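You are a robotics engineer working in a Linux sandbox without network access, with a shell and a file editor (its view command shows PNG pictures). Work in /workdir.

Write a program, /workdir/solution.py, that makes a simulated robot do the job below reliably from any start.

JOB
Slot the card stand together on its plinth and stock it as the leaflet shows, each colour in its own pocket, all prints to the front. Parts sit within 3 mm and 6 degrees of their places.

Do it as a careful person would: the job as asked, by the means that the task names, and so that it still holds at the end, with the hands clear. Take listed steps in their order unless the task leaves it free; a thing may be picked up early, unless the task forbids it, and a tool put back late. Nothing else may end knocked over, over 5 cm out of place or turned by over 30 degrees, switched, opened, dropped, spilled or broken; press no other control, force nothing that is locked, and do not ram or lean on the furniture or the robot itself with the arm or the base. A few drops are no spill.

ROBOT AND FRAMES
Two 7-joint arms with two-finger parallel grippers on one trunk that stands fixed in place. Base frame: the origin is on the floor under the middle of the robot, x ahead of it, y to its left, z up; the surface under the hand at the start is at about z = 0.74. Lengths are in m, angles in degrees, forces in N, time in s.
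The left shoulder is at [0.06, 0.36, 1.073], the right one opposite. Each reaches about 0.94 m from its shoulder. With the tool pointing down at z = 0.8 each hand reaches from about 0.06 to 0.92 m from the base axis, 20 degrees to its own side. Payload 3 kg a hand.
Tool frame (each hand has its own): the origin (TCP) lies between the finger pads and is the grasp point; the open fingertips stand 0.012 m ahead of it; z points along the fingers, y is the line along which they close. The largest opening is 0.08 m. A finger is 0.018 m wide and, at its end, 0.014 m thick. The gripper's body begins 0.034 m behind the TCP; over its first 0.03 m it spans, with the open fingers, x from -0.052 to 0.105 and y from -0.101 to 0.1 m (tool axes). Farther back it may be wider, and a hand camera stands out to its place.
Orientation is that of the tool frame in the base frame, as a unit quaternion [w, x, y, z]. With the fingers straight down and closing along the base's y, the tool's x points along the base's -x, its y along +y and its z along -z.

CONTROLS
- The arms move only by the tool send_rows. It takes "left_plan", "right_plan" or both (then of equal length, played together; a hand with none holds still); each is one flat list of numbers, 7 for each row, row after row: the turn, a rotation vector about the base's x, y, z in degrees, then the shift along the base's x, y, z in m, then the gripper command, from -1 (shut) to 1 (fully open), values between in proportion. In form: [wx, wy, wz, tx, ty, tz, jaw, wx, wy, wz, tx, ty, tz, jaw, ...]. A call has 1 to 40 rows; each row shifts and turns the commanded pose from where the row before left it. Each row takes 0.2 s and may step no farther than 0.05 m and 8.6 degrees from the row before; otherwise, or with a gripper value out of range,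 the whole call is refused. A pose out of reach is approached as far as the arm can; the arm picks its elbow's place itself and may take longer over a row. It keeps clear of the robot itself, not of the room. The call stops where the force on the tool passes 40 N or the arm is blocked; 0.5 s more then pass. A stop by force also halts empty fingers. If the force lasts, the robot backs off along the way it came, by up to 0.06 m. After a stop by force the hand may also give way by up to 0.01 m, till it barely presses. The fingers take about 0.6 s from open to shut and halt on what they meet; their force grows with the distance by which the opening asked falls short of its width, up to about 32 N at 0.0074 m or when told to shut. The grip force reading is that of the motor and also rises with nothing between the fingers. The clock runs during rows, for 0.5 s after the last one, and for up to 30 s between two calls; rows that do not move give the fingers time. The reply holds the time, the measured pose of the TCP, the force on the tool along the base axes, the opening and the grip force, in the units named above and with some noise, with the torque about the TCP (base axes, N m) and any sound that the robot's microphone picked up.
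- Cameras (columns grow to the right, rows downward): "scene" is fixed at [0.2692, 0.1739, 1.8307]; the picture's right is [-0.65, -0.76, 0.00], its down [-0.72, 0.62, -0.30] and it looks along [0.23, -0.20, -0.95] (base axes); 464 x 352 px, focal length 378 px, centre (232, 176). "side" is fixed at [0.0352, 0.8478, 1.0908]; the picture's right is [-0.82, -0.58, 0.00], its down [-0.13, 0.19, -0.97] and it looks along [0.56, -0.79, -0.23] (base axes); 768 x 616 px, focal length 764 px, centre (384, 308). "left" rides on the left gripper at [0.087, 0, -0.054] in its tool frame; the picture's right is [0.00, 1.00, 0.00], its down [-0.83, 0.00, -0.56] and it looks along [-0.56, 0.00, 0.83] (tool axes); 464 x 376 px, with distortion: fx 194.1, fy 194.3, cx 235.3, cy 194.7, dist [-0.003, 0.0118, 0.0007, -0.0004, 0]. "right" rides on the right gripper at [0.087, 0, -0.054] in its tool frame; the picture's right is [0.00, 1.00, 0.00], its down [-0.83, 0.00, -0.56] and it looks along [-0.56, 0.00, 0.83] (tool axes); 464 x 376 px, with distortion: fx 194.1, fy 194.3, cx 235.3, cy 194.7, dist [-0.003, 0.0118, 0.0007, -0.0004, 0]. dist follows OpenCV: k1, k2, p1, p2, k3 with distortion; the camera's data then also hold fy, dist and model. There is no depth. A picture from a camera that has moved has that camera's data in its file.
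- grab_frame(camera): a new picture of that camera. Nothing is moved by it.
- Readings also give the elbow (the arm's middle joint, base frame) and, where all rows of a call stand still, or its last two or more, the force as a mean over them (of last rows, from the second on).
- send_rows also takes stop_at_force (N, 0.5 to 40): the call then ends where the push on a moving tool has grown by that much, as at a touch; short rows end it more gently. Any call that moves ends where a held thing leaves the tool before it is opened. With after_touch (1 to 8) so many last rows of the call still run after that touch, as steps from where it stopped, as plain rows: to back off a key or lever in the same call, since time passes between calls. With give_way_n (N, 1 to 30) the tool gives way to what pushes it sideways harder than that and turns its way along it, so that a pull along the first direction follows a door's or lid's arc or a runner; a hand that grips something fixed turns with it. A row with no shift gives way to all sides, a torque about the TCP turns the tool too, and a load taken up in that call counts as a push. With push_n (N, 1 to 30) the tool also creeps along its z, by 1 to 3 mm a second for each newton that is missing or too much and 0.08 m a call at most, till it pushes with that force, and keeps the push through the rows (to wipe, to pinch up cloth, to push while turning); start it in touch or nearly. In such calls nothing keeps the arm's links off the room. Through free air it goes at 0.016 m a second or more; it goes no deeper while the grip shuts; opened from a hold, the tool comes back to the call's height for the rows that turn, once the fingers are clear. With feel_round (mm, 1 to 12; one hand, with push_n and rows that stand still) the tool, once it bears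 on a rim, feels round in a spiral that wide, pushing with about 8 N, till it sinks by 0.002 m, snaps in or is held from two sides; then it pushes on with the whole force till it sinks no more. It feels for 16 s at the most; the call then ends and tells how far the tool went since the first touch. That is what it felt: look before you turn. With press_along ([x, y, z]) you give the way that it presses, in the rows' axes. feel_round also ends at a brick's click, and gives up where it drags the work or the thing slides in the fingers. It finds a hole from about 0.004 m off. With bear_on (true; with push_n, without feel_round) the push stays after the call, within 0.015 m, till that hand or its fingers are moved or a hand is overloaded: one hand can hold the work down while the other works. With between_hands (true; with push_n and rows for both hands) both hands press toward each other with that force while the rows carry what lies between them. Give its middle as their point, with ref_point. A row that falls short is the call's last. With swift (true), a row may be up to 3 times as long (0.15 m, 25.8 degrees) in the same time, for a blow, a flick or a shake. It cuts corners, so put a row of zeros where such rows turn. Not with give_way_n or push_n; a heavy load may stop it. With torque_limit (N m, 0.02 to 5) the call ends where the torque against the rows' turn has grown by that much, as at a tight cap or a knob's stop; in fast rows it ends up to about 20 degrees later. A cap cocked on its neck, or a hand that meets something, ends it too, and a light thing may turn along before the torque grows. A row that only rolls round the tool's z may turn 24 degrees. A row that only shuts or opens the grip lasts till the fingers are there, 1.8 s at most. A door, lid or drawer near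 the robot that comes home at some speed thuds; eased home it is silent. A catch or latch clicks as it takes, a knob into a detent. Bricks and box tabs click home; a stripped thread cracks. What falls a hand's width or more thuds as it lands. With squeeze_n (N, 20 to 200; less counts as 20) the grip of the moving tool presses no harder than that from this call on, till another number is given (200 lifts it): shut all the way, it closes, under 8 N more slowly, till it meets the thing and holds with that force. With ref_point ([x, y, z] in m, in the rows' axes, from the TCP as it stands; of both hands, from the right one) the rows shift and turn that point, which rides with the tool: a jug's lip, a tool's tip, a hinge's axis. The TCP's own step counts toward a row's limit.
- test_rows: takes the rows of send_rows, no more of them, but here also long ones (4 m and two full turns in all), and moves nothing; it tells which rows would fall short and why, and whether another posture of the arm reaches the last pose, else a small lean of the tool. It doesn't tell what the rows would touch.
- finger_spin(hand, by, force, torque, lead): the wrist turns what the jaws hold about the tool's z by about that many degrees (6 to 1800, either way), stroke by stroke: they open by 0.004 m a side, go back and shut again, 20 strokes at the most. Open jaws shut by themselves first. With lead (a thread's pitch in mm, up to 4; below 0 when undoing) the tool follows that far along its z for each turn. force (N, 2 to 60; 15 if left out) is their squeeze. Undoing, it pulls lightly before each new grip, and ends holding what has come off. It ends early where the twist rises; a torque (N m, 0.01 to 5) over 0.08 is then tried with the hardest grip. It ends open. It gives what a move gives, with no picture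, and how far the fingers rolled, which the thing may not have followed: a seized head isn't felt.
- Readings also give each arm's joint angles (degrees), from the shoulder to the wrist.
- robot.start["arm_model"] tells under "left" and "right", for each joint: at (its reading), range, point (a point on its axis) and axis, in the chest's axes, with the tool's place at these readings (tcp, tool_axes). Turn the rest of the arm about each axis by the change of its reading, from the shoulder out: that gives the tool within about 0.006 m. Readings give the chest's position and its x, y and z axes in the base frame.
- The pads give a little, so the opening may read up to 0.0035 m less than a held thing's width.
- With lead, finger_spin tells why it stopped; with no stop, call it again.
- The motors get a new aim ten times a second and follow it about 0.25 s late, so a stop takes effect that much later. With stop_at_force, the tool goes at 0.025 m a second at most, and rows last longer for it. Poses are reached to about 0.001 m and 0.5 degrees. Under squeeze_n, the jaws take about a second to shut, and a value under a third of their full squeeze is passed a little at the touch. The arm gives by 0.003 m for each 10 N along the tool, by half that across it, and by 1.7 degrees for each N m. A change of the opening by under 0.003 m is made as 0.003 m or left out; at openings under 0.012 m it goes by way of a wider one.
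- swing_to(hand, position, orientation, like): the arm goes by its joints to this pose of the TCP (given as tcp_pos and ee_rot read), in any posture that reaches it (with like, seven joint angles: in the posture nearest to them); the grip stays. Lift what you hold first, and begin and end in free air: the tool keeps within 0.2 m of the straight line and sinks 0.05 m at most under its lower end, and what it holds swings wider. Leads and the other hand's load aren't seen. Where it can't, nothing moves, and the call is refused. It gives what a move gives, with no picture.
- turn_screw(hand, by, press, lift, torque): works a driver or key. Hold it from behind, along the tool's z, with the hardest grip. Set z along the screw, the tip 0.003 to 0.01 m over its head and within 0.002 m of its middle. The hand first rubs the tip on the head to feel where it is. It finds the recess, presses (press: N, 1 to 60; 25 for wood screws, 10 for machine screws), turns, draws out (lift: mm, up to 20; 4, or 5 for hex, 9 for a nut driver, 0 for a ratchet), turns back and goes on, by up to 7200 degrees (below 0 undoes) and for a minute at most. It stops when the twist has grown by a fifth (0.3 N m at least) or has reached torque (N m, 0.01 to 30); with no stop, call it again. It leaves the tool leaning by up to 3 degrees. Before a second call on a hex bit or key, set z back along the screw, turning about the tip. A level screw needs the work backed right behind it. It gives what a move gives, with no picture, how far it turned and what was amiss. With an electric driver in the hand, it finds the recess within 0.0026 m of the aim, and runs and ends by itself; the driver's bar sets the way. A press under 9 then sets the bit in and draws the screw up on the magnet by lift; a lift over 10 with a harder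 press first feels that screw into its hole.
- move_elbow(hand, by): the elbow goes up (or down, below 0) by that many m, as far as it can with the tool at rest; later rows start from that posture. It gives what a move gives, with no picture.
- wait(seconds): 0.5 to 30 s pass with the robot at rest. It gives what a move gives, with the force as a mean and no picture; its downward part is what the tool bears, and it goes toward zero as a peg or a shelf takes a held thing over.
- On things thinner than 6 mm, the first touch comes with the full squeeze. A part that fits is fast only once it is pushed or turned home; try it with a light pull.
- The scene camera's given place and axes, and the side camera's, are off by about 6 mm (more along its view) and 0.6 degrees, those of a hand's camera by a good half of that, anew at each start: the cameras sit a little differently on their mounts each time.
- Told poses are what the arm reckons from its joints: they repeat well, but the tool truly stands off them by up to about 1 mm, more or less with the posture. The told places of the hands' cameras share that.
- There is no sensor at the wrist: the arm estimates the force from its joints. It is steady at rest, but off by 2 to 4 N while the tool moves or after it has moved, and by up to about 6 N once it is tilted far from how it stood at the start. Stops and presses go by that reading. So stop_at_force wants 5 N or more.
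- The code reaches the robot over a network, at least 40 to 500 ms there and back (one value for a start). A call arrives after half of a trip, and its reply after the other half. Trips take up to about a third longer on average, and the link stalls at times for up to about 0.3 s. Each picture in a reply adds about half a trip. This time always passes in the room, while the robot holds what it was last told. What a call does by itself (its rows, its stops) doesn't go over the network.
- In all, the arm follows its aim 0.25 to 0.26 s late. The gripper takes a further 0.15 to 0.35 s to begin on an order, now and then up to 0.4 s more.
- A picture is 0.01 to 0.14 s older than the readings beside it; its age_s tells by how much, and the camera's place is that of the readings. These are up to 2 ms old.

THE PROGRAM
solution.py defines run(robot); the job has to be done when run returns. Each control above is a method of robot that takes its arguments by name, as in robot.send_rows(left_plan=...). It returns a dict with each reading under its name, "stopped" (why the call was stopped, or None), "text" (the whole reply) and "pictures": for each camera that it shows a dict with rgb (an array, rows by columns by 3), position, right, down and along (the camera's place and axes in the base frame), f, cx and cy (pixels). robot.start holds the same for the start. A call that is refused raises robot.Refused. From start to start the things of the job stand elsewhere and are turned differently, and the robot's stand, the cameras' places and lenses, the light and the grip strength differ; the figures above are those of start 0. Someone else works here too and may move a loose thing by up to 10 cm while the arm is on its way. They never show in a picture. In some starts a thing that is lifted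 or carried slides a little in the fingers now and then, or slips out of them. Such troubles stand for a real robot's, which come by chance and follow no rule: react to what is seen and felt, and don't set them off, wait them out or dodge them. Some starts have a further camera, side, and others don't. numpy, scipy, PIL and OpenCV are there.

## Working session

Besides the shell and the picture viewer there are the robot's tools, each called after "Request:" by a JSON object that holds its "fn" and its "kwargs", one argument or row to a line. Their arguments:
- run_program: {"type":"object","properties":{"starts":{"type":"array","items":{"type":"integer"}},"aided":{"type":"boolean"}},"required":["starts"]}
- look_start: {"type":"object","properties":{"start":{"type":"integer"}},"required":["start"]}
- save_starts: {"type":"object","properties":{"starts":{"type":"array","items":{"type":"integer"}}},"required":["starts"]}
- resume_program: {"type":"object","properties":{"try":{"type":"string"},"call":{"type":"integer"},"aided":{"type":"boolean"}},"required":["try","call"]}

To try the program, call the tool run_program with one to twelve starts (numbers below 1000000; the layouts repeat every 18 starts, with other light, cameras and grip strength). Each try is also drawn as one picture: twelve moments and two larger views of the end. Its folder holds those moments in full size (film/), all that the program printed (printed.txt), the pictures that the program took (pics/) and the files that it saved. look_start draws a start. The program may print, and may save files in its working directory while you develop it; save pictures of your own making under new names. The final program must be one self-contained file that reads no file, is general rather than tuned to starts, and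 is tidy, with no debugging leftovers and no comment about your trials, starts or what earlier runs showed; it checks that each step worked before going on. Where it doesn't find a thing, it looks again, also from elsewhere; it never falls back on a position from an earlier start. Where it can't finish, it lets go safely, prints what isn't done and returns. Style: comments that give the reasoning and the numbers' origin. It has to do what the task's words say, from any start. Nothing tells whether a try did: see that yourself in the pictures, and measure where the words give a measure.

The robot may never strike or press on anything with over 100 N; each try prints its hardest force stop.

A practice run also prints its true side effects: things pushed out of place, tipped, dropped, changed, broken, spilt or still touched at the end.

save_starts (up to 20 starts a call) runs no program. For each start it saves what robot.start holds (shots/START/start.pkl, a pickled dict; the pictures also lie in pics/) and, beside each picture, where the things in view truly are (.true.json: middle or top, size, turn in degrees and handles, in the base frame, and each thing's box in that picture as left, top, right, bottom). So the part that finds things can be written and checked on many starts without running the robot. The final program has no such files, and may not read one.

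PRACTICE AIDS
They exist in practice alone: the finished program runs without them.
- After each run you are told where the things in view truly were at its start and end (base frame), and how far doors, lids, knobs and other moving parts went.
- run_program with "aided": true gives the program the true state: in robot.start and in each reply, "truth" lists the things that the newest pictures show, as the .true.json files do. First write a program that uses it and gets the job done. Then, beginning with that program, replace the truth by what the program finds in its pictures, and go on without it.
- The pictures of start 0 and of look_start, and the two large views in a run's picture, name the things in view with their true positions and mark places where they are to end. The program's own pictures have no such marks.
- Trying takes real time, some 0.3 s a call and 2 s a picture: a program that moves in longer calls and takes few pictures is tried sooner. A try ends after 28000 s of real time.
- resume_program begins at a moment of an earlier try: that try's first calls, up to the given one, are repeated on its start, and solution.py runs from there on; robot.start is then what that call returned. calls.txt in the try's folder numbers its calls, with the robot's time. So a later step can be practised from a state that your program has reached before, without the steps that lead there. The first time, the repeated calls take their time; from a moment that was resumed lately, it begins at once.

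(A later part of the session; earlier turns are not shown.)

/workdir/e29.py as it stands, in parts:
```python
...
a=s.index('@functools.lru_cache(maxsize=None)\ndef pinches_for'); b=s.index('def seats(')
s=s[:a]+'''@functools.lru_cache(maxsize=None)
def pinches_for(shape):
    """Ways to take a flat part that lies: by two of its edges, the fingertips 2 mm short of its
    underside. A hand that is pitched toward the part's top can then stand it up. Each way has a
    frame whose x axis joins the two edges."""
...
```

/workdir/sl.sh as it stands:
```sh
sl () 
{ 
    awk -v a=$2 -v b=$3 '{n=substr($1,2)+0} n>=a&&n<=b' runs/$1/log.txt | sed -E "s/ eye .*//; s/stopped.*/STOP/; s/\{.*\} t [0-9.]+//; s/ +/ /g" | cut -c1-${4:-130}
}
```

```bash
cd /workdir && cat src/f_arm.py src/g_cell.py src/h_plan.py; cat build.py
```

```text
# ---------------------------------------------------------------- moving one arm

class Trouble(Exception):
    """A step did not work out; the text says how."""


class NoWay(Trouble):
    """An arm cannot get somewhere; it has touched nothing in trying."""


class Bump(Trouble):
    """An arm has met something that should not have been there."""

    def __init__(self, text, place):
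        super().__init__(text)
        self.place = place


class Arm(Link):
    """Keeps the commanded pose of one hand, since rows are steps from that pose."""

    parent = None

    def __init__(self, robot, name, readings):
        self.robot, self.name, self.readings = robot, name, readings
        chest = pose(readings["chest position"], np.array(readings["chest axes"]).T)
        self.model = Kinematics(robot.start["arm_model"][name], chest)
        self.aim = self.tool
        self.opening = round(self.gap)  # asked, in mm
        self.came_from = self.joints    # the posture in which its last way through free air began
        self.grasp = None               # by which it took a part last
        self.lifted = np.zeros(3)       # where "down" was in the tool frame as it took that part
        self.mount = Mount()

    @property
    def tool(self):
        w, x, y, z = self.readings[self.name + "_ee_rot"]
        return pose(self.readings[self.name + "_tcp_pos"], Rotation.from_quat([x, y, z, w]).as_matrix())

    local = tool

    @property
    def joints(self):
        return np.array(self.readings[self.name + "_joint angles"]) * DEG

    @property
    def gap(self):
        return self.readings[self.name + "_finger_gap"] / MM

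    @property
    def holds(self):
        """The pads give, so the opening reads up to 3.5 mm less than the part's width."""
        return -3.5 < self.gap - self.grasp.width < 2

    def rows(self, poses, **options):
        """One row for each pose. Returns whether a touch that was asked for ended them."""
        for first in range(0, len(poses), 40):
            plan, passed = [], [self.aim]
            for T in poses[first:first + 40]:
                # The robot rounds rows to four decimals; the aim follows the rounded steps.
                spin = Rotation.from_matrix(T[:3, :3] @ self.aim[:3, :3].T).as_rotvec(degrees=True).round(4)
                step = (T[:3, 3] - self.aim[:3, 3]).round(4)
                self.aim = pose(self.aim[:3, 3] + step,
                                Rotation.from_rotvec(spin, degrees=True).as_matrix() @ self.aim[:3, :3])
                passed.append(self.aim)
                plan += [*spin, *step, min(self.opening / 40 - 1, 1)]
            reply = self.robot.send_rows(**{self.name + "_plan": [float(v) for v in plan]}, **options)
            self.readings.update(reply)
            why = reply["stopped"] or ""
            # On hard ground the jolt of a touch can pass the robot's own limit first.
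            if "as much as was asked" in why or "passed its limit" in why and "stop_at_force" in options:
                # After a touch the aim lies on the rows' line, after other stops at the tool.
                line = [between(A, B, s) for A, B in zip(passed, passed[1:]) for s in np.linspace(0, 1, 21)]
                self.aim = min(line, key=lambda T: np.hypot(*apart(T, self.tool))) if "asked" in why and "line" in why else self.tool
                return True
            if why or any("out of reach" in key for key in reply):
                self.aim = self.tool
                raise self._trouble(why)
        return False

    def _trouble(self, why):
        if "passed its limit" in (why or "") or "blocked" in (why or ""):
            return Bump(f"the {self.name} arm has bumped into something", self.tool[:3, 3])
        return Trouble(why.split(";")[0]) if why else NoWay(f"the {self.name} hand cannot get there")

    def line(self, *goals, step=12, **options):
        """Straight through the goals, at `step` mm and at most 8 degrees a row. Before a stop takes
        effect, the force on something rigid rises past 40 N by about 2 N for each mm of the step."""
        poses, here = [], self.aim
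        for goal in goals:
            mm, degrees = apart(here, goal)
            count = int(max(mm / step, degrees / min(8, step))) + 1
            poses += [between(here, goal, (i + 1) / count) for i in range(count)]
            here = goal
        return self.rows(poses, **options)

    def jaws(self, opening, **options):
        self.opening = opening
        self.rows([self.aim], **options)

    def swing(self, goal, posture):
        """By the joints to a pose. Says whether the robot took that on."""
        x, y, z, w = Rotation.from_matrix(goal[:3, :3]).as_quat()
        try:
            reply = self.robot.swing_to(hand=self.name, position=goal[:3, 3].tolist(),
                                        orientation=[float(v) for v in (w, x, y, z)],
                                        like=(posture / DEG).tolist())
        except self.robot.Refused:
            return False
        self.readings.update(reply)
        self.aim = goal
        if reply["stopped"] or max(apart(goal, self.tool)) > 4:
            self.aim = self.tool
            raise self._trouble(reply["stopped"])
        return True
# ---------------------------------------------------------------- moving and looking with both arms

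TABLE_BOX = boxes_mm([[200, 2000, -2000, 2000, 0, TABLE / MM]])
CAMERA_BOX = boxes_mm([[-30, 30] * 3])
OWN_PALM = boxes_mm([[-44, 30, -101, 101, -60, -32]])  # what a hand's camera sees of its palm


def hand_boxes(gap):
    return np.r_[PALM, finger_boxes(gap)]


def back(T, mm):
    """The tool drawn back along its fingers."""
    return T @ shift(z=-mm)


def viewing(point, yaw, tilt, distance, aside=12):
    """The tool pose whose camera has the point `aside` degrees off its axis, clear of the fingers."""
    tool = turn("z", yaw) @ turn("y", tilt) @ DOWN
    sight = (tool @ CAMERA @ turn("x", aside))[:3, 2]
    return pose(point - sight * distance - put(tool, CAMERA[:3, 3])) @ tool


@functools.lru_cache(maxsize=None)
def viewings(distance):
    """Tool poses that look at the origin. From a tilt of 30 degrees on the camera looks away from
    its own hand, and so gets close to things that the other hand is busy with."""
    return np.array([viewing(np.zeros(3), yaw, tilt, distance + more, aside) for yaw in range(-180, 180, 20)
                     for tilt, aside in ((-30, 10), (-15, 12), (0, 12), (15, 12), (30, 22), (45, 24), (57, 24))
                     for more in (0, 0.03, 0.06, 0.1, 0.14, 0.19)])


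def in_picture(tools, points):
    """For each tool pose, which points its camera has in view past the open fingers."""
    local = np.einsum("nji,nmj->nmi", tools[:, :3, :3], points - tools[:, None, :3, 3])
    x, y, z = np.moveaxis(put(inv(CAMERA), local), -1, 0)
    own = Solids([(np.r_[OWN_PALM, finger_boxes(80)], np.eye(4))]).hide(local.reshape(-1, 3), CAMERA[:3, 3])
    return (abs(x) < 1.05 * z) & (abs(y) < 0.85 * z) & ~own.reshape(z.shape)  # the lens less a margin


class Cell:
    """The robot in its scene."""

    def __init__(self, robot):
        self.robot, self.readings, self.scene = robot, dict(robot.start), Scene()
        self.left, self.right = self.arms = [Arm(robot, name, self.readings) for name in HANDS]
        self.unseen = 0     # mm: how tall a thing can be that has not been found yet
        self.setbacks = []  # arms and tool poses that did not work out
        self.fixtures = [(CAMERA_BOX, pose(picture["position"]))
                         for name, picture in robot.start["pictures"].items() if name not in HANDS]
        self.parking = {arm: self._parking(arm) for arm in self.arms}
        self.parked = {arm: arm.model.solve(self.parking[arm])[0][0] for arm in self.arms}

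    def _parking(self, arm):
        """Swung out to its own side, as far as the fixed cameras leave room."""
        for swing in (65, 55, 45, 35):
            tool = pose([*arm.model.points[0, :2], 1.1]) @ turn("z", swing * arm.model.side) @ shift(400) @ DOWN
            if self.room_to_things(arm, arm.model.solve(tool)[0], Solids(self.fixtures))[0] > 30:
                break
        return tool

    def other(self, arm):
        return self.left if arm is self.right else self.right

    def load(self, arm):
        return next((thing for thing in self.scene.things if thing.parent is arm), None)

    def standing(self, *but):
        return [(np.r_[RACK.boxes, RACK_POSTS] if thing.shape is RACK else thing.shape.boxes, thing.T)
                for thing in self.scene.known(*but) if thing.parent not in self.arms]

    def obstacles(self, *but):
        return Solids([(TABLE_BOX, shift(z=self.unseen))] + self.fixtures + self.standing(*but))

    def dislike(self, arm, tools):
        """A cost for tool poses within about 30 mm and 15 degrees of a setback."""
        return sum(4 * np.exp(-np.linalg.norm((tools - tool)[:, :3] * [3, 3, 3, 30], axis=(1, 2)))
                   for which, tool in self.setbacks if which is arm)

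    def room_to_things(self, arm, postures, obstacles):
        """How far (mm) the arm, its hand and its load stay from the obstacles."""
        tools, load = arm.model.chain(postures)[0], self.load(arm)
        balls, radii = arm.model.balls(postures)
        room = np.minimum(obstacles.clearance(hand_boxes(arm.gap if load else 80), tools),
                          (obstacles.to_points(balls).min(2) - radii).min(1))
        return (np.minimum(room, obstacles.clearance(load.shape.hull, tools @ load.local)) if load else room) / MM

    def room_between(self, arm, postures, other_posture, but=None):
        """How far (mm) the arm in each posture stays from the other arm in one posture, beyond
        the 40 mm that the robot itself insists on. Their loads count, but for one that is to change hands."""
        other, load = self.other(arm), self.load(arm)
        tools, other_tool = arm.model.chain(postures)[0], other.model.chain(other_posture)[0][0]
        balls, radii = arm.model.balls(postures)
        other_balls = other.model.balls(other_posture)[0][0]
        other_hand = Solids([(hand_boxes(80), other_tool)] + [
            (thing.shape.hull, other_tool @ thing.local) for thing in self.scene.known(but) if thing.parent is other])
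        seen_from_tool = np.einsum("nji,nbj->nbi", tools[:, :3, :3], other_balls - tools[:, None, :3, 3])
        rooms = [(np.linalg.norm(balls[:, :, None] - other_balls, axis=3) - radii[:, None] - radii).min((1, 2)),
                 (other_hand.to_points(balls).min(2) - radii).min(1),
                 (Solids([(hand_boxes(80), np.eye(4))]).to_points(seen_from_tool).min(2) - radii).min(1),
                 other_hand.clearance(hand_boxes(80), tools, 0.08)]
        if load:
            rooms.append(other_hand.clearance(load.shape.hull, tools @ load.local) + 0.03)
        return np.min(rooms, 0) / MM - 40

    def _route(self, arm, goal, posture):
        """Up, across by the joints, and down again, as low as is clear: two postures, or None."""
        lifts = np.array([0, 25, 55, 90, 130, 180, 240])
        obstacles, other_posture, ends = self.obstacles(), self.other(arm).joints, []
        for T, seed in ((arm.aim, arm.joints), (goal, posture)):
            postures, reach = arm.model.solve([raised(T, lift) for lift in lifts], seed)
            to_other = self.room_between(arm, postures, other_posture)
            free = (reach > 0) & (to_other > min(0, to_other[0]) - 6) | (lifts == 0)
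            ends.append(postures[:np.argmin(np.r_[free, False])])
        for i, j in sorted(np.ndindex(len(ends[0]), len(ends[1])), key=lambda ij: sum(lifts[list(ij)])):
            shares = np.linspace(0, 1, int(abs(ends[0][i] - ends[1][j]).max() / (2 * DEG)) + 5)
            path = ends[0][i] + (ends[1][j] - ends[0][i]) * shares[:, None]
            # The joints lag unevenly at speed, so the way needs more room than its ends.
            tcp = arm.model.chain(path)[0][:, :3, 3]
            away = np.linalg.norm(tcp[:, None] - tcp[[0, -1]], axis=2).min(1) / MM
            needed = np.minimum(8 + away / 4, 25)
            to_other = self.room_between(arm, path, other_posture)
            if ((self.room_to_things(arm, path, obstacles) > needed).all()
                    and (to_other > np.minimum(needed - 20, to_other[0] - 3 + away / 4)).all()):
                return raised(arm.aim, lifts[i]), path, raised(goal, lifts[j])
        return None

    def _swing(self, arm, path, goal):
        """swing_to keeps to the direct way only if that strays little, so long ways are halved."""
        tools = arm.model.chain(path)[0]
        tcp, half = tools[:, :3, 3], len(path) // 2
        stray = np.linalg.norm(tcp - np.linspace(tcp[0], tcp[-1], len(tcp)), axis=1).max()
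        if len(path) > 8 and (stray > 0.12 or tcp[:, 2].min() < tcp[[0, -1], 2].min() - 0.03):
            self._swing(arm, path[:half + 1], tools[half])
            self._swing(arm, path[half:], goal)
        elif not arm.swing(goal, path[-1]):
            # swing_to keeps farther from the other arm's base than rows do.
            arm.line(*tools[3:-1:3], goal, step=20)

    def go(self, arm, goal, posture=None):
        """Through free air to a pose, in a posture near the given one. Says whether there was a way."""
        postures, reach = arm.model.solve(goal, posture)
        route = reach[0] > 0 and self._route(arm, goal, postures[0])
        if not route:
            return False
        (up, path, above), arm.came_from = route, arm.joints
        try:
            if apart(arm.aim, up)[0] > 1:
                arm.line(up, step=25)
            self._swing(arm, path, above)
            if apart(above, goal)[0] > 1:
                arm.line(goal)
        except NoWay:
            return False
        return True

    def go_round(self, arm, goal, posture=None):
        """Like go, but if need be by open space. Out of a corner there may be only the way that it came by."""
        if self.go(arm, goal, posture):
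            return True
        if not self.go(arm, self.ready(arm)) and self.room_to_things(arm, arm.came_from, self.obstacles())[0] > 12:
            self.go(arm, arm.model.chain(arm.came_from)[0][0], arm.came_from)
            self.go(arm, self.ready(arm))
        return self.go(arm, goal, posture)

    def travel(self, arm, goal, onward=None):
        """Like go_round, but if need be the other arm makes way.
        The posture is one from which the arm can go straight on to `onward`, and up again."""
        other, onward = self.other(arm), goal if onward is None else onward
        posture = arm.model.solve(onward)[0][0]
        ahead = arm.model.solve([goal, onward, raised(onward, 130)], posture)[0]
        if self.room_between(arm, ahead, other.joints).min() > 15 and self.go(arm, goal, posture):
            return
        if not (self.is_parked(other) or self.go_round(other, self.parking[other])):
            for each in (arm, other):  # this arm may be what bars the other one's way
                self.go_round(each, self.parking[each])
        if not self.go_round(arm, goal, posture):
            raise NoWay(f"there is no free way for the {arm.name} hand")

    @staticmethod
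    def ready(arm):
        return pose([0.45, 0.36 * arm.model.side, 1.1]) @ DOWN

    def is_parked(self, arm):
        return apart(arm.tool, self.parking[arm])[0] < 20

    def park(self, arm):
        if not self.is_parked(arm):
            self.travel(arm, self.parking[arm])

    def shoot(self, arm):
        """A picture from a hand's camera."""
        other, wider = self.other(arm), np.array([-2, 2]) * MM
        balls, radii = other.model.balls(other.joints)
        robot = Solids([(np.r_[OWN_PALM, finger_boxes(arm.gap) + wider], arm.tool),
                        (hand_boxes(other.gap) + 1.5 * wider, other.tool)]
                       + [(np.tile([-0.8 * r, 0.8 * r], (1, 3, 1)), pose(p)) for p, r in zip(balls[0], radii)])
        return View(self.robot.grab_frame(camera=arm.name)["pictures"][arm.name], arm.mount, robot)

    def viewpoints(self, arm, points, distance, merit=None, beside=()):
        """Tool poses to see the points from, the best first. `merit` rates the directions from
        them to the camera, and `beside` lists postures that the other arm is going to take."""
        middle = points.mean(0)
        tools = pose(middle) @ viewings(distance)
        postures, reach = arm.model.solve(tools)
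        obstacles, some = self.obstacles(), np.nonzero(reach > 8)[0]
        if len(some):
            some = some[self.room_to_things(arm, postures[some], obstacles) > 22]
        for posture in [*beside, self.parked[self.other(arm)]]:
            if len(some):
                some = some[self.room_between(arm, postures[some], posture) > 5]
        if len(some):  # from under the other arm's shoulder there would be no way up and out
            above = arm.model.solve(raised(tools[some], 90), postures[some])[0]
            some = some[self.room_between(arm, above, self.parked[self.other(arm)]) > 0]
        hiding = Solids(self.standing() + [(hand_boxes(30), self.other(arm).model.chain(posture)[0][0])
                                           for posture in beside[:1]])
        scores = []
        for i, seen in zip(some, in_picture(tools[some], points)):
            sight = put(tools[i], CAMERA[:3, 3]) - middle
            seen &= ~hiding.hide(points, middle + sight)
            effort = abs(postures[i] - arm.joints).max() / np.pi + max(0, 25 - reach[i]) / 50
            scores.append(2 * seen.mean() - 5 * np.linalg.norm(sight) - 0.4 * effort
                          + (merit(sight / np.linalg.norm(sight)) if merit else 0))
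        return tools[some[np.argsort(self.dislike(arm, tools[some]) - np.array(scores))]]

    def look_at(self, arm, points, distance, merit=None, beside=()):
        """A picture of the points. With `beside`, the other arm is busy and stays where it is."""
        for rank, tool in enumerate(self.viewpoints(arm, points, distance, merit, beside)[:40]):
            try:
                if rank == 0 and not len(beside):
                    self.travel(arm, tool)
                elif not (self.go_round if rank % 8 == 7 else self.go)(arm, tool):
                    continue
            except NoWay:
                continue
            except Bump:
                self.setbacks.append((arm, tool))
                raise
            if arm.opening < 80 and not self.load(arm):
                arm.jaws(80)
            return self.shoot(arm)
        raise NoWay(f"the {arm.name} camera cannot get a view")

    def look_round(self, arm, points, distance, count, merit=lambda d: 0, beside=()):
        """Several views, from directions as far apart as the arm allows."""
        views, sights = [], []

        def novelty(d):
            return merit(d) + 1.5 * min([np.linalg.norm(d - sight) for sight in sights] + [0.9])

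        for _ in range(count):
            views.append(self.look_at(arm, points, distance, novelty, beside))
            sight = views[-1].eye - points.mean(0)
            sights.append(sight / np.linalg.norm(sight))
        return views


def outline(thing, T=None):
    """Points just off a thing's surface, to judge how much of it a camera would see."""
    points, normals = thing.shape.skin(45)
    return put(thing.T if T is None else T, points + np.sign(normals) * MM)


# ---------------------------------------------------------------- choosing grasps

# The tool in the part's frame, the width held (mm), whether that is a pinch of a flat part's edges,
# and how much wider than usual the fingers have to come (mm).
Grasp = collections.namedtuple("Grasp", "T width cost pinch spare", defaults=(False, 0))
Move = collections.namedtuple("Move", "cost arm grasp goal opening release")
STEEP = np.cos(63 * DEG)  # tilted farther from straight down, the wrist comes near the table
MID_AIR = TABLE + 0.3     # a board held here clears the finished stand and the leaflet


def steep_enough(tools):
    """In mid-air the hand may lie level, and a little more."""
    return -tools[..., 2, 2] > np.where(tools[..., 2, 3] > MID_AIR - 0.07, -0.2, STEEP)


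@functools.lru_cache(maxsize=None)
def grasps_for(shape):
    """Ways to hold a part. The fingers close along its x or y axis, and lean about that axis.
    The pads reach 12 mm past the TCP, so a TCP level with an edge still has 12 mm of hold."""
    top = shape.high[2] / MM
    if shape is CHEEK:  # by the third step, the nearest to its middle that the palm allows
        ways = [("x", 5, (0, 36, STEP_TOP[3] - depth), lean, abs(lean) / 20 - depth / 20)
                for depth in (12, 7) for lean in (0, 15, -15, 30, -30)]
    elif shape is SIGN:  # by its ends, as a hand round its faces would foul the boards
        ways = [("x", 70, (0, 0, top - depth), lean, abs(lean) / 60 - depth / 20)
                for depth in (10, 6, 2) for lean in (0, 15, -15, 25, -25, 30, 35, -35, 45, -45)]
        # Set toward the front, the palm clears the front shelf with less lean.
        ways += [("x", 70, (0, -front, top - 10), lean, lean / 60 + front / 8 - 0.5)
                 for front, lean in ((9, 13), (9, 16), (7, 19))]
    elif shape is SHELF:  # by its divider
        ways = [("x", 5, (0, 0, top - depth), lean, abs(lean) / 60 - depth / 20)
                for depth in (12, 7, 2) for lean in (0, 12, -12, 22, -22, 32, -32)]
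    elif shape is PACK:  # by its faces, or else across its 76 mm, which the jaws just clear
        ways = [("y", 24, (x, 0, z), lean, abs(x) / 60 + max(abs(z) - 38, 0) / 25)
                for x in (0, 14, -14, 28, -28) for z in (49.5, 44, 37, 25, 0, -25, -37)
                for lean in range(-165, 181, 15)]
        ways += [("x", 76, (0, y, z), lean, 1 + abs(y) / 12 + abs(z) / 80)
                 for y in (0, 5, -5, 9, -9, 13, -13, 16, -16) for z in (40, 25, 0, -25, -40)
                 for lean in range(-165, 181, 15)]
    else:
        ways = [("y", 5, (x, 0, top - depth), lean, abs(x) / 25 + abs(lean) / 20 - depth / 20)
                for depth in (11, 7, 4, 1, -1) for x in (0, 30, -30, 60, -60, 80, -80) for lean in (0, 15, -15)]
        ways += [("y", 5, (side * 91, 0, top - depth), side * lean, 4 + lean / 30)  # by a corner
                 for depth in (7, 25) for side in (1, -1) for lean in (0, 20, 40, 55)]
        # Whatever edge of a fallen board sticks out will do to hand it over: an end, or the foot.
        ways += [("y", 5, (side * 89, 0, z), side * lean, 6)
                 for z in (9, top / 2) for side in (1, -1) for lean in (70, 90, 110, 135)]
        ways += [("y", 5, (x, 0, 8), 180 + lean, 6 + abs(x) / 50) for x in (0, 45, -45, 87, -87) for lean in (0, 25, -25)]
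    grasps = [Grasp(shift(*point) @ turn(axis, lean) @ turn("z", flip + 90 * (axis == "x")) @ DOWN, width, cost)
              for axis, width, point, lean, cost in ways for flip in (0, 180)]
    room = Solids([(shape.boxes, np.eye(4))]).clearance(PALM, [grasp.T for grasp in grasps])
    return [grasp for grasp, mm in zip(grasps, room / MM) if mm > 4]


@functools.lru_cache(maxsize=None)
def pinches_for(shape):
    """Ways to take a flat part that lies: by two of its edges, the fingertips 2 mm short of its
    underside. A hand that is pitched toward the part's top can then stand it up. Each way has a
    frame whose x axis joins the two edges."""
    ways = []
    if shape is SIGN:
        ways = [(shift(0, 0, 22 + pitch / 5), 70, pitch) for pitch in (0, 30, 38, 45, -30, -45)]
    elif shape is CHEEK:  # between the top riser and the rear edge, or else between a step and the foot
        ways = [(shift(0, 44.45, 80) @ turn("z", 90), 47.1, pitch) for pitch in (0, 30, 38, 45, -30)]
        ways += [(shift(0, y, top / 2) @ turn("z", 90) @ turn("y", 90), top, pitch)
                 for y, top in ((-30, STEP_TOP[1]), (2, STEP_TOP[2])) for pitch in (0, 30, -30)]
    elif shape is BOARDS[0]:
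        ways = [(shift(x, 0, 29) @ turn("y", 90), 58, pitch) for x in (86, -86, 50, -50) for pitch in (0, 25, -25)]
    pinches = [(T @ turn("z", face) @ shift(y=0.5 - 12 * np.cos(pitch * DEG) - 9 * abs(np.sin(pitch * DEG)))
                @ turn("x", 90 - pitch), width, 3, 0) for T, width, pitch in ways for face in (0, 180)]
    if shape in BOARDS:
        # Most boards are too tall for the jaws, but one finger's corner catches in a notch by 3 mm
        # while the other bears on the end. The board then turns a little, and the gap shrinks.
        pinches += [(turn("z", end) @ shift(89.2, 0, 2.5) @ turn("y", -30) @ turn("z", face) @ shift(0, 0.5, 9)
                     @ turn("x", 90 - pitch) @ shift(0, -9, 12), 27.5, 5 + abs(pitch) / 15, 16)
                    for end in (0, 180) for face in (0, 180) for pitch in (0, 14, -14)]
    return [Grasp(T @ turn("z", flip + 90) @ DOWN, width, cost, True, spare)
            for T, width, cost, spare in pinches for flip in (0, 180)]


def seats():
    """Where the flat parts and the shelves belong, in the plinth's frame and in the leaflet's
    order, and then the six pockets."""
    level = [z - SLOT_DEPTH for z in STEP_TOP[1:4]]
    rows = [CHEEK_Y + (a + b) / 2 for a, b in zip(NOTCH_Y, NOTCH_Y[1:])]
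    return ([shift(x, CHEEK_Y, -SLOT_DEPTH) for x in (CHEEK_X, -CHEEK_X)]
            + [shift(0, CHEEK_Y + y, floor - BOARD_NOTCH - SLOT_DEPTH) for y, floor in zip(NOTCH_Y, NOTCH_FLOOR)]
            + [shift(0, y, z) for y, z in zip(rows, level)] + [shift(0, SIGN_Y, -SLOT_DEPTH)]
            + [shift(x, y, z + 55) for y, z in zip(rows, level) for x in (-44, 44)])


import sys,glob
src='\n\n\n'.join(open(f).read().strip('\n') for f in sorted(glob.glob('/workdir/src/[a-z]_*.py')))+'\n'
open('/workdir/lib.py','w').write(src)
dev=open('/workdir/devlib.py').read()
open('/workdir/libdev.py','w').write(src+dev.replace("open('log.txt','a')","sys.stdout"))
if len(sys.argv)>1: src+='\n\n'+dev+open(sys.argv[1]).read()
open('/workdir/solution.py','w').write(src)
```

```bash
cd /workdir && sed -n 260,306p src/e_find.py; echo ------; awk 'length>120{print FILENAME":"FNR": "length}' src/*.py; python - <<'E'
import ast,re,collections
src=open('/workdir/lib.py').read()
t=ast.parse(src)
defs=set()
for n in ast.walk(t):
    if isinstance(n,(ast.FunctionDef,ast.ClassDef)): defs.add(n.name)
for n in t.body:
    if isinstance(n,ast.Assign):
        for x in ast.walk(n):
            if isinstance(x,ast.Name) and isinstance(x.ctx,ast.Store): defs.add(x.id)
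words=collections.Counter(re.findall(r'\w+',src))
print('once',[d for d in defs if words[d]<2])
# unused locals / args
for f in ast.walk(t):
    if isinstance(f,ast.FunctionDef):
        st={x.id for x in ast.walk(f) if isinstance(x,ast.Name) and isinstance(x.ctx,ast.Store)}|{a.arg for a in f.args.args}
        ld={x.id for x in ast.walk(f) if isinstance(x,ast.Name) and isinstance(x.ctx,ast.Load)}
        u=st-ld-{'_','self'}
        if u: print(f.name,u)
at_st={x.attr for x in ast.walk(t) if isinstance(x,ast.Attribute) and isinstance(x.ctx,ast.Store)}
at_ld={x.attr for x in ast.walk(t) if isinstance(x,ast.Attribute) and isinstance(x.ctx,ast.Load)}
print('attrs',at_st-at_ld)
E
python -m pyflakes lib.py 2>&1 | head
```

```text
    def __init__(self):
        self.plinth = Thing("plinth", PLINTH, "wood")
        self.leaflet = Thing("leaflet", LEAFLET, "white")
        self.rack, self.tray = Thing("rack", RACK, "brown"), Thing("tray", TRAY, "brown")
        self.cheeks = [Thing(f"cheek {i + 1}", CHEEK, "wood") for i in range(2)]
        self.boards = [Thing(f"board {i + 1}", shape, colour)
                       for i, (shape, colour) in enumerate(zip(BOARDS, ("teal", "white", "white", "teal")))]
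        self.sign = Thing("price sign", SIGN, "dark")
        self.shelves = [Thing(f"shelf {i + 1}", SHELF, "wood") for i in range(3)]
        self.packs = [Thing(f"{colour} pack", PACK, colour) for colour in PACK_COLOURS]
        self.racked = [self.sign, *self.boards, *self.cheeks]  # as the rack holds them
        self.things = [self.plinth, self.leaflet, self.rack, self.tray, *self.racked, *self.shelves, *self.packs]
        self.table = None  # its outline

    def known(self, *but):
        return [thing for thing in self.things if thing.local is not None and thing not in but]

    def family(self, thing):
        """The thing and all that rides on it."""
        return [part for part in self.known() if thing in part.chain]

    def find_plinth(self, views):
        evidence, plinth = Evidence(views, self.known(self.plinth)), self.plinth
        places = evidence.likely_places(["wood", "pale"], self.REGION, TABLE + 0.016, 150)
        starts = every_way(places, resting(PLINTH, np.eye(4)), range(-180, 0, 30))
        best = evidence.climb(pattern_of(plinth, 16), starts, spread((12, 12, 0), (0, 0, 8)), (5, 2.5, 1.2), 8)[0]
        if evidence.share(pattern_of(plinth, 16), best) < 0.5:
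            return False
        # Its outline is nearly square; only the slots tell which side is the front.
        trials = []
        for yaw in (0, 90, 180, 270):
            plinth.local = best @ turn("z", yaw)
            sight = fit(views, [plinth], {plinth: spread((8, 8, 0), (0, 0, 5))}, self.known(), (6, 4, 3, 2))
            trials.append((sight[plinth][0], yaw, plinth.local))
        plinth.local = max(trials)[2]
        return True

    def find_base(self, base, views):
        """Looks for the plinth or the rack, with what is on it, within 0.12 m of where it was."""
        before, family, patches = base.T, self.family(base), []
        for part in family:
            T, (points, normals) = inv(before) @ part.T, part.shape.skin(18)
            # The parts hide one another, so the colour of any of them will do.
            patches.append((put(T, points), normals @ T[:3, :3].T, merits(part.colour, white=0, pale=0)))
        starts = every_way(grid(before[:2, 3:] + [-0.12, 0.13], 0.02).reshape(-1, 2), resting(base.shape, np.eye(4)),
                           heading(before) + np.arange(-36, 37, 12))
        rough = Evidence(views, self.known(*family)).climb(
------
src/f_arm.py:74: 133
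src/h_plan.py:48: 122
src/i_watch.py:336: 124
src/i_watch.py:337: 121
src/j_job.py:36: 128
src/j_job.py:409: 121
src/j_job.py:587: 131
once []
attrs set()
python3.13: No module named pyflakes
```

```bash
cd /workdir && for d in runs/061_*; do echo "== $d"; grep -E "TROUBLE|MISSED|BASE MOVED|Traceback|EXC" $d/log.txt | cut -c1-170 | head -14; done
```

```text
== runs/061_start156
== runs/061_start157
== runs/061_start158
== runs/061_start159
[390] TROUBLE in pick : there is no free way for the right hand
[422]   MISSED rack
[429]   BASE MOVED 0.5
== runs/061_start160
[417]   MISSED rack
[424]   BASE MOVED 1.9
== runs/061_start161
[530] TROUBLE in insert : the price sign does not go in
[624]   MISSED rack
[631]   BASE MOVED 2.2
== runs/061_start162
== runs/061_start163
[139] TROUBLE in pick : stopped in row 4 (left hand): the held thing left the tool
[430]   MISSED rack
[436]   BASE MOVED 2.0
[585] TROUBLE in insert : stopped in row 5 (right hand): the held thing left the tool
== runs/061_start164
== runs/061_start165
[294] TROUBLE in pick : stopped in row 5 (right hand): the held thing left the tool
[448]   MISSED rack
[457]   BASE MOVED 1.6
== runs/061_start166
[125] TROUBLE in insert : stopped (right hand): the held thing left the tool
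[436]   MISSED rack
[445]   BASE MOVED 1.1
[482] TROUBLE in pick : stopped in row 4 (left hand): the held thing left the tool
[569] TROUBLE in set_down : stopped in row 5 (right hand): the held thing left the tool
== runs/061_start167
```

```bash
cd /workdir && . ./sl.sh; sl 061_start161 470 632 170 | grep -v "^$" | head -90
```

```text
[470] fit 2 plinth:0.93/304 price sign:0.91/53 board 1:0.94/85 board 2:0.96/46 board 3:1.00/44 board 4:0.95/79 cheek 1:1.00/6 cheek 2:1.00/28 shelf 1:0.90/42 shelf 2:0.95
[470] REL price sign [ 0.42 -0.53 10.74 -0.24 0.02 -0. ]
[470] TAPS price sign 10.8
[471] send_ r 3 t 777.9 [386.5 -15.5 792.5] F [-1.0, -1.3, -0.8] gap 69.4 
[472] send_ r 10 [386.5 -15.7 790.3] F [0.5, -0.8, 1.5] gap 69.4 STOP
[473] send_ r 3 t 780.5 [385. -15. 792.4] F [-1.3, 0.9, -0.8] gap 69.4 
[474] send_ r 10 [385.2 -14.7 790.3] F [-0.5, 1.6, 1.2] gap 69.4 STOP
[475] send_ r 3 t 783.1 [385.8 -15.3 792.3] F [-0.1, 0.8, -0.2] gap 69.4 
[476] send_ r 10 [385.6 -15.4 790.3] F [-1.3, -1.4, 1.7] gap 69.4 STOP
[477] send_ r 3 t 785.6 [387.2 -15.7 792.6] F [1.1, -1.0, 0.3] gap 69.4 
[478] send_ r 10 [387.4 -15.6 789.7] F [-1.2, -0.1, 0.5] gap 69.4 STOP
[479] send_ r 3 t 788.4 [384.4 -14.9 792.6] F [-0.5, -1.0, 0.8] gap 69.4 
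[480] send_ r 10 [384.2 -14.6 790.3] F [-0.6, -1.5, -1.1] gap 69.4 STOP
[481] send_ r 3 t 791.2 [385.9 -16. 791.9] F [-0.4, -0.2, -1.9] gap 69.4 
[482] send_ r 10 [385.7 -15.9 790.2] F [-1.1, -0.3, -0.8] gap 69.4 STOP
[483] send_ r 3 t 793.9 [385.7 -13.8 792.3] F [-2.1, -0.2, 0.2] gap 69.4 
[484] send_ r 10 [385.5 -13.5 790.1] F [-2.2, -0.7, 0.9] gap 69.4 STOP
[485] send_ r 3 t 796.6 [386.3 -16.3 792.2] F [-0.4, -1.9, -0.1] gap 69.4 
[486] send_ r 10 [386.3 -16.3 790.1] F [-1.1, -0.4, 0.4] gap 69.4 STOP
[487] send_ r 3 t 799.2 [385.2 -14.5 791.8] F [0.7, -1.6, -0.5] gap 69.4 
[488] send_ r 10 [385.1 -14.3 790.3] F [1.0, -0.6, -0.8] gap 69.4 STOP
[489] send_ r 3 t 802.0 [386.4 -14.5 792. ] F [-1.3, -1.4, -0.9] gap 69.4 
[490] send_ r 10 [386.4 -14.5 790.2] F [-0.5, -1.4, 0.8] gap 69.4 STOP
[491] send_ r 3 t 804.6 [385.5 -15.9 791.8] F [0.3, -0.6, 1.3] gap 69.4 
[492] send_ r 10 [385.4 -15.6 790. ] F [0.6, -1.5, 1.4] gap 69.4 STOP
[493] send_ r 3 t 807.3 [388. -15.8 792.3] F [-0.7, -0.6, 1.6] gap 69.4 
[494] send_ r 10 [388.3 -15.8 789.9] F [0.7, 0.6, 1.1] gap 69.4 STOP
[495] send_ r 3 t 810.2 [383.6 -14.4 792. ] F [0.7, 0.2, 0.6] gap 69.4 
[496] send_ r 10 [383.8 -14.5 790. ] F [0.8, -0.5, 0.7] gap 69.4 STOP
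[497] send_ r 2 t 812.8 [383.9 -15.3 798.3] F [-0.3, -0.6, 0.2] gap 69.4 
[499] fit 2 plinth:0.95/364 price sign:0.98/83 board 1:0.89/134 board 2:0.96/46 board 3:1.00/35 board 4:0.93/81 cheek 1:1.00/6 cheek 2:0.96/28 shelf 1:0.88/43 shelf 2:0.9
[499] REL price sign [ 0.57 -2.68 19.38 -0.34 0.3 -0.25]
[500] send_ r 2 t 814.6 [385.9 -14.5 796.9] F [0.1, 0.4, -0.3] gap 69.4 
[501] send_ r 13 [386. -15.1 789.9] F [-1.3, -0.6, 3.4] gap 69.4 STOP
[503] fit 2 plinth:0.94/311 price sign:0.98/53 board 1:0.94/84 board 2:0.96/45 board 3:1.00/35 board 4:0.90/82 cheek 1:1.00/5 cheek 2:1.00/26 shelf 1:0.89/45 shelf 2:0.90
[503] REL price sign [ 0.31 -0.7 10.6 0.1 0.22 -0.11]
[503] TAPS price sign 10.7
[504] send_ r 3 t 818.6 [387. -15.2 791.9] F [0.1, 0.7, 0.9] gap 69.4 
[505] send_ r 10 [387.4 -15.2 789.7] F [-0.1, 0.3, 1.1] gap 69.4 STOP
[506] send_ r 3 t 821.4 [385.2 -14.6 791.8] F [-1.0, -0.1, -0.9] gap 69.4 
[507] send_ r 10 [385.6 -14.3 789.9] F [-0.7, -1.3, -1.4] gap 69.4 STOP
[508] send_ r 3 t 824.2 [386.6 -15.1 791.7] F [-1.6, -0.8, 1.1] gap 69.4 
[509] send_ r 10 [386.7 -15. 790.1] F [-1.3, 0.7, 1.7] gap 69.4 STOP
[510] send_ r 3 t 826.9 [388.2 -15.6 791.2] F [-0.2, 1.6, -0.6] gap 69.4 
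[511] send_ r 10 [387.7 -14.9 789.3] F [-0.1, 0.1, -0.7] gap 69.4 STOP
[512] send_ r 3 t 829.7 [384.4 -14.6 792.3] F [-0.5, 0.5, -0.2] gap 69.4 
[513] send_ r 10 [385.1 -14.4 789.9] F [0.6, -0.4, 0.8] gap 69.4 STOP
[514] send_ r 3 t 832.4 [386.9 -16.3 792. ] F [0.1, 1.4, -0.5] gap 69.4 
[515] send_ r 10 [386.5 -15.9 789.8] F [0.9, 1.2, -0.7] gap 69.4 STOP
[516] send_ r 3 t 835.1 [386.4 -13.7 791.6] F [1.4, 1.9, -0.5] gap 69.4 
[517] send_ r 10 [386.3 -13.7 789.7] F [0.5, 2.2, -0.2] gap 69.4 STOP
[518] send_ r 3 t 837.8 [387.1 -16.1 792. ] F [0.4, 0.5, -1.4] gap 69.4 
[519] send_ r 10 [387. -15.7 789.6] F [0.2, 1.5, 0.4] gap 69.4 STOP
[520] send_ r 3 t 840.5 [385.7 -13.9 791.6] F [-0.4, 0.4, -0.3] gap 69.4 
[521] send_ r 10 [386.1 -13.5 790. ] F [0.5, -0.7, 0.9] gap 69.4 STOP
[522] send_ r 3 t 843.3 [387.2 -14.1 791.5] F [0.9, -0.4, -0.6] gap 69.4 
[523] send_ r 10 [387.3 -13.9 789.7] F [1.0, 1.6, 0.9] gap 69.4 STOP
[524] send_ r 3 t 845.8 [385.6 -15.3 791.7] F [-0.1, -0.4, -0.6] gap 69.4 
[525] send_ r 10 [385.5 -15. 790. ] F [-0.6, -0.1, 1.0] gap 69.4 STOP
[526] send_ r 3 t 848.5 [388.9 -15.7 791.7] F [0.9, -1.1, -0.5] gap 69.4 
[527] send_ r 10 [389.2 -14.8 789.9] F [1.7, 0.9, 0.6] gap 69.4 STOP
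[528] send_ r 3 t 851.3 [383.7 -14. 791.9] F [0.4, 0.3, 0.6] gap 69.4 
[529] send_ r 10 [383.7 -13.6 790. ] F [2.0, -1.1, -0.4] gap 69.4 STOP
[530] send_ r 2 t 853.8 [383.7 -14.7 798. ] F [0.9, 0.0, -0.7] gap 69.4 
[530] TROUBLE in insert : the price sign does not go in
[530] RECOVER
[531] send_ r 2 t 854.8 [383.7 -14.6 808.2] F [1.3, 1.4, 0.8] gap 69.4 
[531] ADVANCE price sign
[531] heights (np.int64(18), np.int64(11))
[532] swing l 0 t 858.0 [ 479.5 490.3 1036.1] F [-0.9, 0.2, -2.3] gap 79.9 
[533] swing l 0 t 860.2 [ 228.8 721.6 1100.1] F [-1.2, 0.2, 0.1] gap 79.9 
[534] swing r 0 t 861.4 [387.2 -15. 879.7] F [0.4, -1.4, -1.2] gap 69.4 
[535] fit 1 plinth:0.95/175 board 1:1.00/173 board 2:1.00/14 board 3:0.00/0 board 4:0.00/0 cheek 1:1.00/14 cheek 2:1.00/14 shelf 1:0.00/0 shelf 2:1.00/16 shelf 3:1.00/16 
[536] send_ r 6 t 863.8 [386.7 -14.9 812.4] F [0.3, -0.1, 1.5] gap 69.4 
[537] swing l 0 t 866.8 [484.5 487.5 969.9] F [-2.0, -0.3, -1.2] gap 79.9 
[538] swing l 0 t 868.6 [484.9 144.7 840.6] F [-2.6, -0.9, -2.2] gap 79.9 
[541] fit 2 plinth:0.97/365 price sign:0.80/96 board 1:0.93/164 board 2:1.00/66 board 3:0.95/96 board 4:0.89/84 cheek 1:1.00/18 cheek 2:1.00/28 shelf 1:0.94/67 shelf 2:0.
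[541] fit 2 plinth:0.97/366 price sign:0.80/96 board 1:0.93/164 board 2:1.00/66 board 3:0.96/96 board 4:0.89/84 cheek 1:1.00/18 cheek 2:1.00/28 shelf 1:0.92/66 shelf 2:0.
[541] REL price sign [ 0.83 -0.25 33.55 -0.41 -0.17 -0.2 ]
[542] send_ r 1 t 871.0 [380.6 -17.6 809.7] F [0.2, 0.0, -0.4] gap 69.4 
[543] send_ r 14 [381.1 -17.8 789.5] F [0.7, 0.0, 0.0] gap 69.4 STOP
[544] send_ r 1 t 875.2 [380.8 -17.9 797.5] F [1.4, 0.6, -0.6] gap 69.4 
[544] FOOT [ 0. 0. -0. 0. -0. 0.]
[546] fit 2 plinth:0.90/343 price sign:0.77/64 board 1:0.93/161 board 2:1.00/63 board 3:0.94/96 board 4:0.98/84 cheek 1:1.00/6 cheek 2:1.00/22 shelf 1:0.92/60 shelf 2:0.9
[546] fit 2 plinth:0.90/337 price sign:0.75/64 board 1:0.96/164 board 2:1.00/66 board 3:0.94/96 board 4:0.98/84 cheek 1:1.00/6 cheek 2:1.00/22 shelf 1:0.93/69 shelf 2:0.8
[546] REL price sign [ 4.29 -5.3 18.57 -0.36 0.24 -0.2 ]
[547] send_ r 2 t 877.5 [386.5 -13.9 796.1] F [1.6, 0.1, 0.5] gap 69.4 
[548] send_ r 13 [386.4 -14.2 789.6] F [-1.1, -0.8, 1.7] gap 69.4 STOP
[550] fit 2 plinth:0.91/296 price sign:0.83/54 board 1:0.97/118 board 2:1.00/62 board 3:0.94/96 board 4:0.96/84 cheek 1:1.00/7 cheek 2:1.00/22 shelf 1:0.91/66 shelf 2:0.8
[550] fit 2 plinth:0.91/293 price sign:0.87/55 board 1:0.98/118 board 2:1.00/64 board 3:0.94/96 board 4:0.96/84 cheek 1:1.00/7 cheek 2:0.95/22 shelf 1:0.92/79 shelf 2:0.8
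```

```bash
cd /workdir && . ./sl.sh; sl 061_start161 425 470 170 | grep -v "^$" | tail -42; echo ...; sl 061_start161 550 625 170 | grep -v "^$" | tail -52
```

```text
[433] fit 2 plinth:0.90/365 price sign:0.93/83 board 1:0.92/133 board 2:0.98/47 board 3:1.00/46 board 4:0.90/81 cheek 1:1.00/7 cheek 2:1.00/29 shelf 1:0.90/41 shelf 2:0.9
[433] REL price sign [ 0.14 -2.69 19.58 -0.4 0.35 -0.12]
[434] send_ r 2 t 732.2 [385.8 -15.4 798.4] F [-0.1, 1.2, 0.9] gap 69.4 
[435] send_ r 13 [385.5 -15.6 790.6] F [-1.2, -0.1, 2.5] gap 69.4 STOP
[437] fit 2 plinth:0.93/312 price sign:0.85/52 board 1:0.97/75 board 2:0.98/45 board 3:1.00/46 board 4:0.89/81 cheek 1:1.00/6 cheek 2:1.00/28 shelf 1:0.93/41 shelf 2:0.93
[437] fit 2 plinth:0.93/300 price sign:0.83/52 board 1:0.96/76 board 2:0.98/45 board 3:1.00/40 board 4:0.89/79 cheek 1:1.00/6 cheek 2:1.00/29 shelf 1:0.93/42 shelf 2:0.93
[437] REL price sign [ 0.52 -0.63 10.73 -0.08 -0.47 0.26]
[437] TAPS price sign 11.0
[438] send_ r 3 t 736.8 [386.2 -15.1 793.2] F [-1.9, -1.8, -0.3] gap 69.4 
[439] send_ r 11 [386.2 -15.4 790.4] F [-1.8, -1.5, 0.0] gap 69.4 STOP
[440] send_ r 3 t 739.6 [384.4 -15.7 792.4] F [-1.2, 2.0, -0.8] gap 69.4 
[441] send_ r 10 [384.7 -15.7 791. ] F [-0.2, 0.7, -0.5] gap 69.4 STOP
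[442] send_ r 3 t 742.3 [385.9 -15.6 792.3] F [-0.1, 0.5, 0.8] gap 69.4 
[443] send_ r 11 [385.4 -15.6 790.5] F [-0.7, 0.9, -1.4] gap 69.4 STOP
[444] send_ r 3 t 745.1 [386.9 -15.8 792.8] F [1.4, -0.5, -0.6] gap 69.4 
[445] send_ r 11 [386.5 -15.6 790.1] F [1.0, 0.1, -0.9] gap 69.4 STOP
[446] send_ r 3 t 747.9 [383.9 -15.2 792.6] F [0.8, -0.6, -1.4] gap 69.4 
[447] send_ r 10 [383.7 -15.4 790.7] F [-0.7, 0.7, -0.2] gap 69.4 STOP
[448] send_ r 3 t 750.5 [385. -16.2 792.6] F [0.1, 1.7, -0.7] gap 69.4 
[449] send_ r 10 [385. -16.3 790.6] F [-0.8, -0.1, 1.5] gap 69.4 STOP
[450] send_ r 3 t 753.2 [386. -14.2 792.3] F [0.5, 1.4, 0.2] gap 69.4 
[451] send_ r 10 [385.8 -14.2 790.5] F [-0.6, -1.0, 2.2] gap 69.4 STOP
[452] send_ r 3 t 755.8 [386.2 -16.8 792.3] F [1.1, -0.9, -0.2] gap 69.4 
[453] send_ r 10 [386. -16.8 790.3] F [-0.1, -0.8, 1.3] gap 69.4 STOP
[454] send_ r 3 t 758.5 [384.3 -14.7 792.5] F [2.3, 1.0, -0.5] gap 69.4 
[455] send_ r 10 [384.4 -14.3 790.6] F [-1.4, 0.1, 0.6] gap 69.4 STOP
[456] send_ r 3 t 761.2 [386.4 -15.2 792.9] F [0.1, 2.2, 0.2] gap 69.4 
[457] send_ r 10 [386.5 -14.6 790.1] F [1.3, 1.6, 0.7] gap 69.4 STOP
[458] send_ r 3 t 764.0 [384.2 -16.5 792.3] F [0.5, 0.0, 0.5] gap 69.4 
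[459] send_ r 10 [384.1 -16.4 790.5] F [0.6, -0.6, 1.2] gap 69.4 STOP
[460] send_ r 3 t 766.6 [388.1 -16.2 792. ] F [-1.0, 1.6, -1.7] gap 69.4 
[461] send_ r 10 [388.3 -15.8 790.4] F [-1.7, 1.6, -0.9] gap 69.4 STOP
[462] send_ r 3 t 769.3 [383. -14.6 792.6] F [0.5, 0.8, 0.3] gap 69.4 
[463] send_ r 10 [383. -14.8 790.7] F [-1.0, -0.5, 1.1] gap 69.4 STOP
[464] send_ r 2 t 771.8 [383. -14.9 798.3] F [1.3, 1.2, 0.4] gap 69.4 
[466] fit 2 plinth:0.96/364 price sign:0.94/83 board 1:0.90/133 board 2:0.96/46 board 3:1.00/43 board 4:0.92/79 cheek 1:1.00/6 cheek 2:1.00/27 shelf 1:0.93/42 shelf 2:0.9
[466] REL price sign [ 0.01 -2.94 18.89 -0.18 -0.01 -0.22]
[467] send_ r 2 t 773.8 [386.3 -15. 796.5] F [0.7, 0.3, 0.1] gap 69.4 
[468] send_ r 13 [385.8 -15.4 790.3] F [0.5, -1.0, -0.4] gap 69.4 STOP
[470] fit 2 plinth:0.93/304 price sign:0.91/53 board 1:0.94/85 board 2:0.96/46 board 3:1.00/44 board 4:0.95/79 cheek 1:1.00/6 cheek 2:1.00/28 shelf 1:0.90/42 shelf 2:0.95
[470] REL price sign [ 0.42 -0.53 10.74 -0.24 0.02 -0. ]
[470] TAPS price sign 10.8
...
[579] REL price sign [-0.03 -2.76 19.91 -0.4 0.38 -0.14]
[580] send_ r 2 t 919.3 [386.2 -13.2 796.7] F [-0.7, -0.1, 1.4] gap 69.4 
[581] send_ r 13 [386.8 -13.4 789.2] F [1.1, -0.5, -1.1] gap 69.4 STOP
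[583] fit 2 plinth:0.96/293 price sign:0.91/53 board 1:0.94/119 board 2:1.00/68 board 3:0.95/96 board 4:0.96/83 cheek 1:1.00/9 cheek 2:1.00/20 shelf 1:0.96/69 shelf 2:0.8
[583] REL price sign [-0.35 -0.29 10.51 0.15 0.29 -0.19]
[583] TAPS price sign 10.7
[584] send_ r 3 t 923.5 [387.1 -13.7 791.2] F [0.4, -0.9, 0.0] gap 69.4 
[585] send_ r 10 [387.2 -13.3 788.9] F [-0.5, 0.0, 0.5] gap 69.4 STOP
[586] send_ r 3 t 926.3 [385.4 -12.9 791.5] F [0.8, 0.7, -1.1] gap 69.4 
[587] send_ r 10 [385.8 -13.1 789.5] F [1.7, 0.4, -0.7] gap 69.4 STOP
[588] send_ r 3 t 929.0 [386.8 -13.8 790.9] F [0.9, -2.9, -0.1] gap 69.4 
[589] send_ r 10 [386.7 -13.2 789.4] F [0.9, -1.9, 0.2] gap 69.4 STOP
[590] send_ r 3 t 931.6 [388. -13.8 791.2] F [0.2, -0.3, -1.0] gap 69.4 
[591] send_ r 10 [388.2 -12.9 788.5] F [-1.1, -0.8, -1.4] gap 69.4 STOP
[592] send_ r 3 t 934.3 [384.5 -13.5 791.3] F [-0.6, 1.5, 1.4] gap 69.4 
[593] send_ r 10 [384.5 -13.1 789.3] F [-0.5, 0.7, 2.0] gap 69.4 STOP
[594] send_ r 3 t 937.1 [386.5 -14.5 791.2] F [-1.9, -0.7, -1.6] gap 69.4 
[595] send_ r 10 [386.7 -14.5 789.2] F [0.2, -0.7, -0.3] gap 69.4 STOP
[596] send_ r 3 t 939.8 [387. -12.7 791.2] F [0.3, -1.7, -1.9] gap 69.4 
[597] send_ r 10 [386.8 -12.2 789.5] F [0.8, -0.8, -0.5] gap 69.4 STOP
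[598] send_ r 3 t 942.5 [386.9 -14.6 790.7] F [-0.3, -0.4, -1.4] gap 69.4 
[599] send_ r 10 [387. -14.6 789. ] F [-0.8, -1.3, 0.9] gap 69.4 STOP
[600] send_ r 3 t 945.2 [385.5 -11.8 791.5] F [2.2, -1.6, -0.2] gap 69.4 
[601] send_ r 10 [386.1 -12.1 789.4] F [1.8, 0.0, -0.8] gap 69.4 STOP
[602] send_ r 3 t 947.9 [387.4 -12.6 791.1] F [1.5, -1.3, 0.0] gap 69.4 
[603] send_ r 10 [387.7 -12.6 788.9] F [0.8, -0.1, 0.9] gap 69.4 STOP
[604] send_ r 3 t 950.7 [385.7 -14.3 790.7] F [0.5, -1.5, -1.3] gap 69.4 
[605] send_ r 10 [385.9 -14.3 789.4] F [1.1, -0.6, 0.2] gap 69.4 STOP
[606] send_ r 3 t 953.4 [388.7 -13.7 790.9] F [1.1, 0.7, 0.8] gap 69.4 
[607] send_ r 10 [388.2 -13.1 788.8] F [1.5, 0.5, 0.7] gap 69.4 STOP
[608] send_ r 3 t 956.0 [384.1 -13.4 790.7] F [2.3, 1.1, 0.5] gap 69.4 
[609] send_ r 10 [384.4 -13. 789.3] F [1.1, -0.2, 2.2] gap 69.4 STOP
[610] send_ r 2 t 958.5 [384. -12.4 798. ] F [1.5, 1.1, 1.9] gap 69.4 
[612] fit 2 plinth:0.96/362 price sign:0.93/87 board 1:0.96/172 board 2:0.93/72 board 3:0.98/96 board 4:0.96/82 cheek 1:1.00/11 cheek 2:1.00/21 shelf 1:0.94/67 shelf 2:0.
[612] REL price sign [ 0.05 -3.15 19.85 -0.42 0.04 0.1 ]
[613] send_ r 2 t 960.4 [386.8 -13. 796.2] F [1.7, -0.2, -0.7] gap 69.4 
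[614] send_ r 13 [387.2 -11.9 789.1] F [-1.1, -1.9, -0.3] gap 69.4 STOP
[616] fit 2 plinth:0.93/294 price sign:0.98/52 board 1:0.97/115 board 2:1.00/71 board 3:0.97/96 board 4:0.99/82 cheek 1:1.00/13 cheek 2:1.00/18 shelf 1:0.96/71 shelf 2:0.
[616] REL price sign [-0.71 -0.25 10.56 -0.02 -0.09 0.07]
[616] TAPS price sign 10.6
[617] send_ r 3 t 964.6 [387.8 -12.4 790.6] F [0.7, -1.0, -1.1] gap 69.4 
[618] send_ r 10 [387.4 -12.5 778.4] F [0.8, -0.9, 1.2] gap 69.4 STOP
[619] send_ r 1 t 968.3 [387.4 -12.5 778.4] F [1.5, -0.9, -0.7] gap 79.9 
[620] send_ r 4 t 969.7 [372.6 -10.1 831.2] F [0.2, -0.4, -1.1] gap 79.9 
[622] fit 2 plinth:0.97/287 price sign:0.99/100 board 1:0.96/161 board 2:1.00/114 board 3:0.96/96 board 4:0.93/82 cheek 1:1.00/19 cheek 2:1.00/26 shelf 1:0.96/55 shelf 2:
[622] REL price sign [ 0.12 -0.09 -0.01 0.26 0.02 -0.18]
[622] inspect price sign right
[623] swing r 0 t 972.2 [354.9 -13.7 920.9] F [0.8, -0.5, -0.9] gap 79.9 
[624] fit 1 rack:0.57/136 | rack[-2.57 0.12 0.15 0.05 -0.01 0.16]
[624] MISSED rack
[624] SEARCH base rack
[625] send_ l 3 t 975.1 [485.9 145. 895.7] F [-2.8, 0.2, -3.2] gap 79.9 
```

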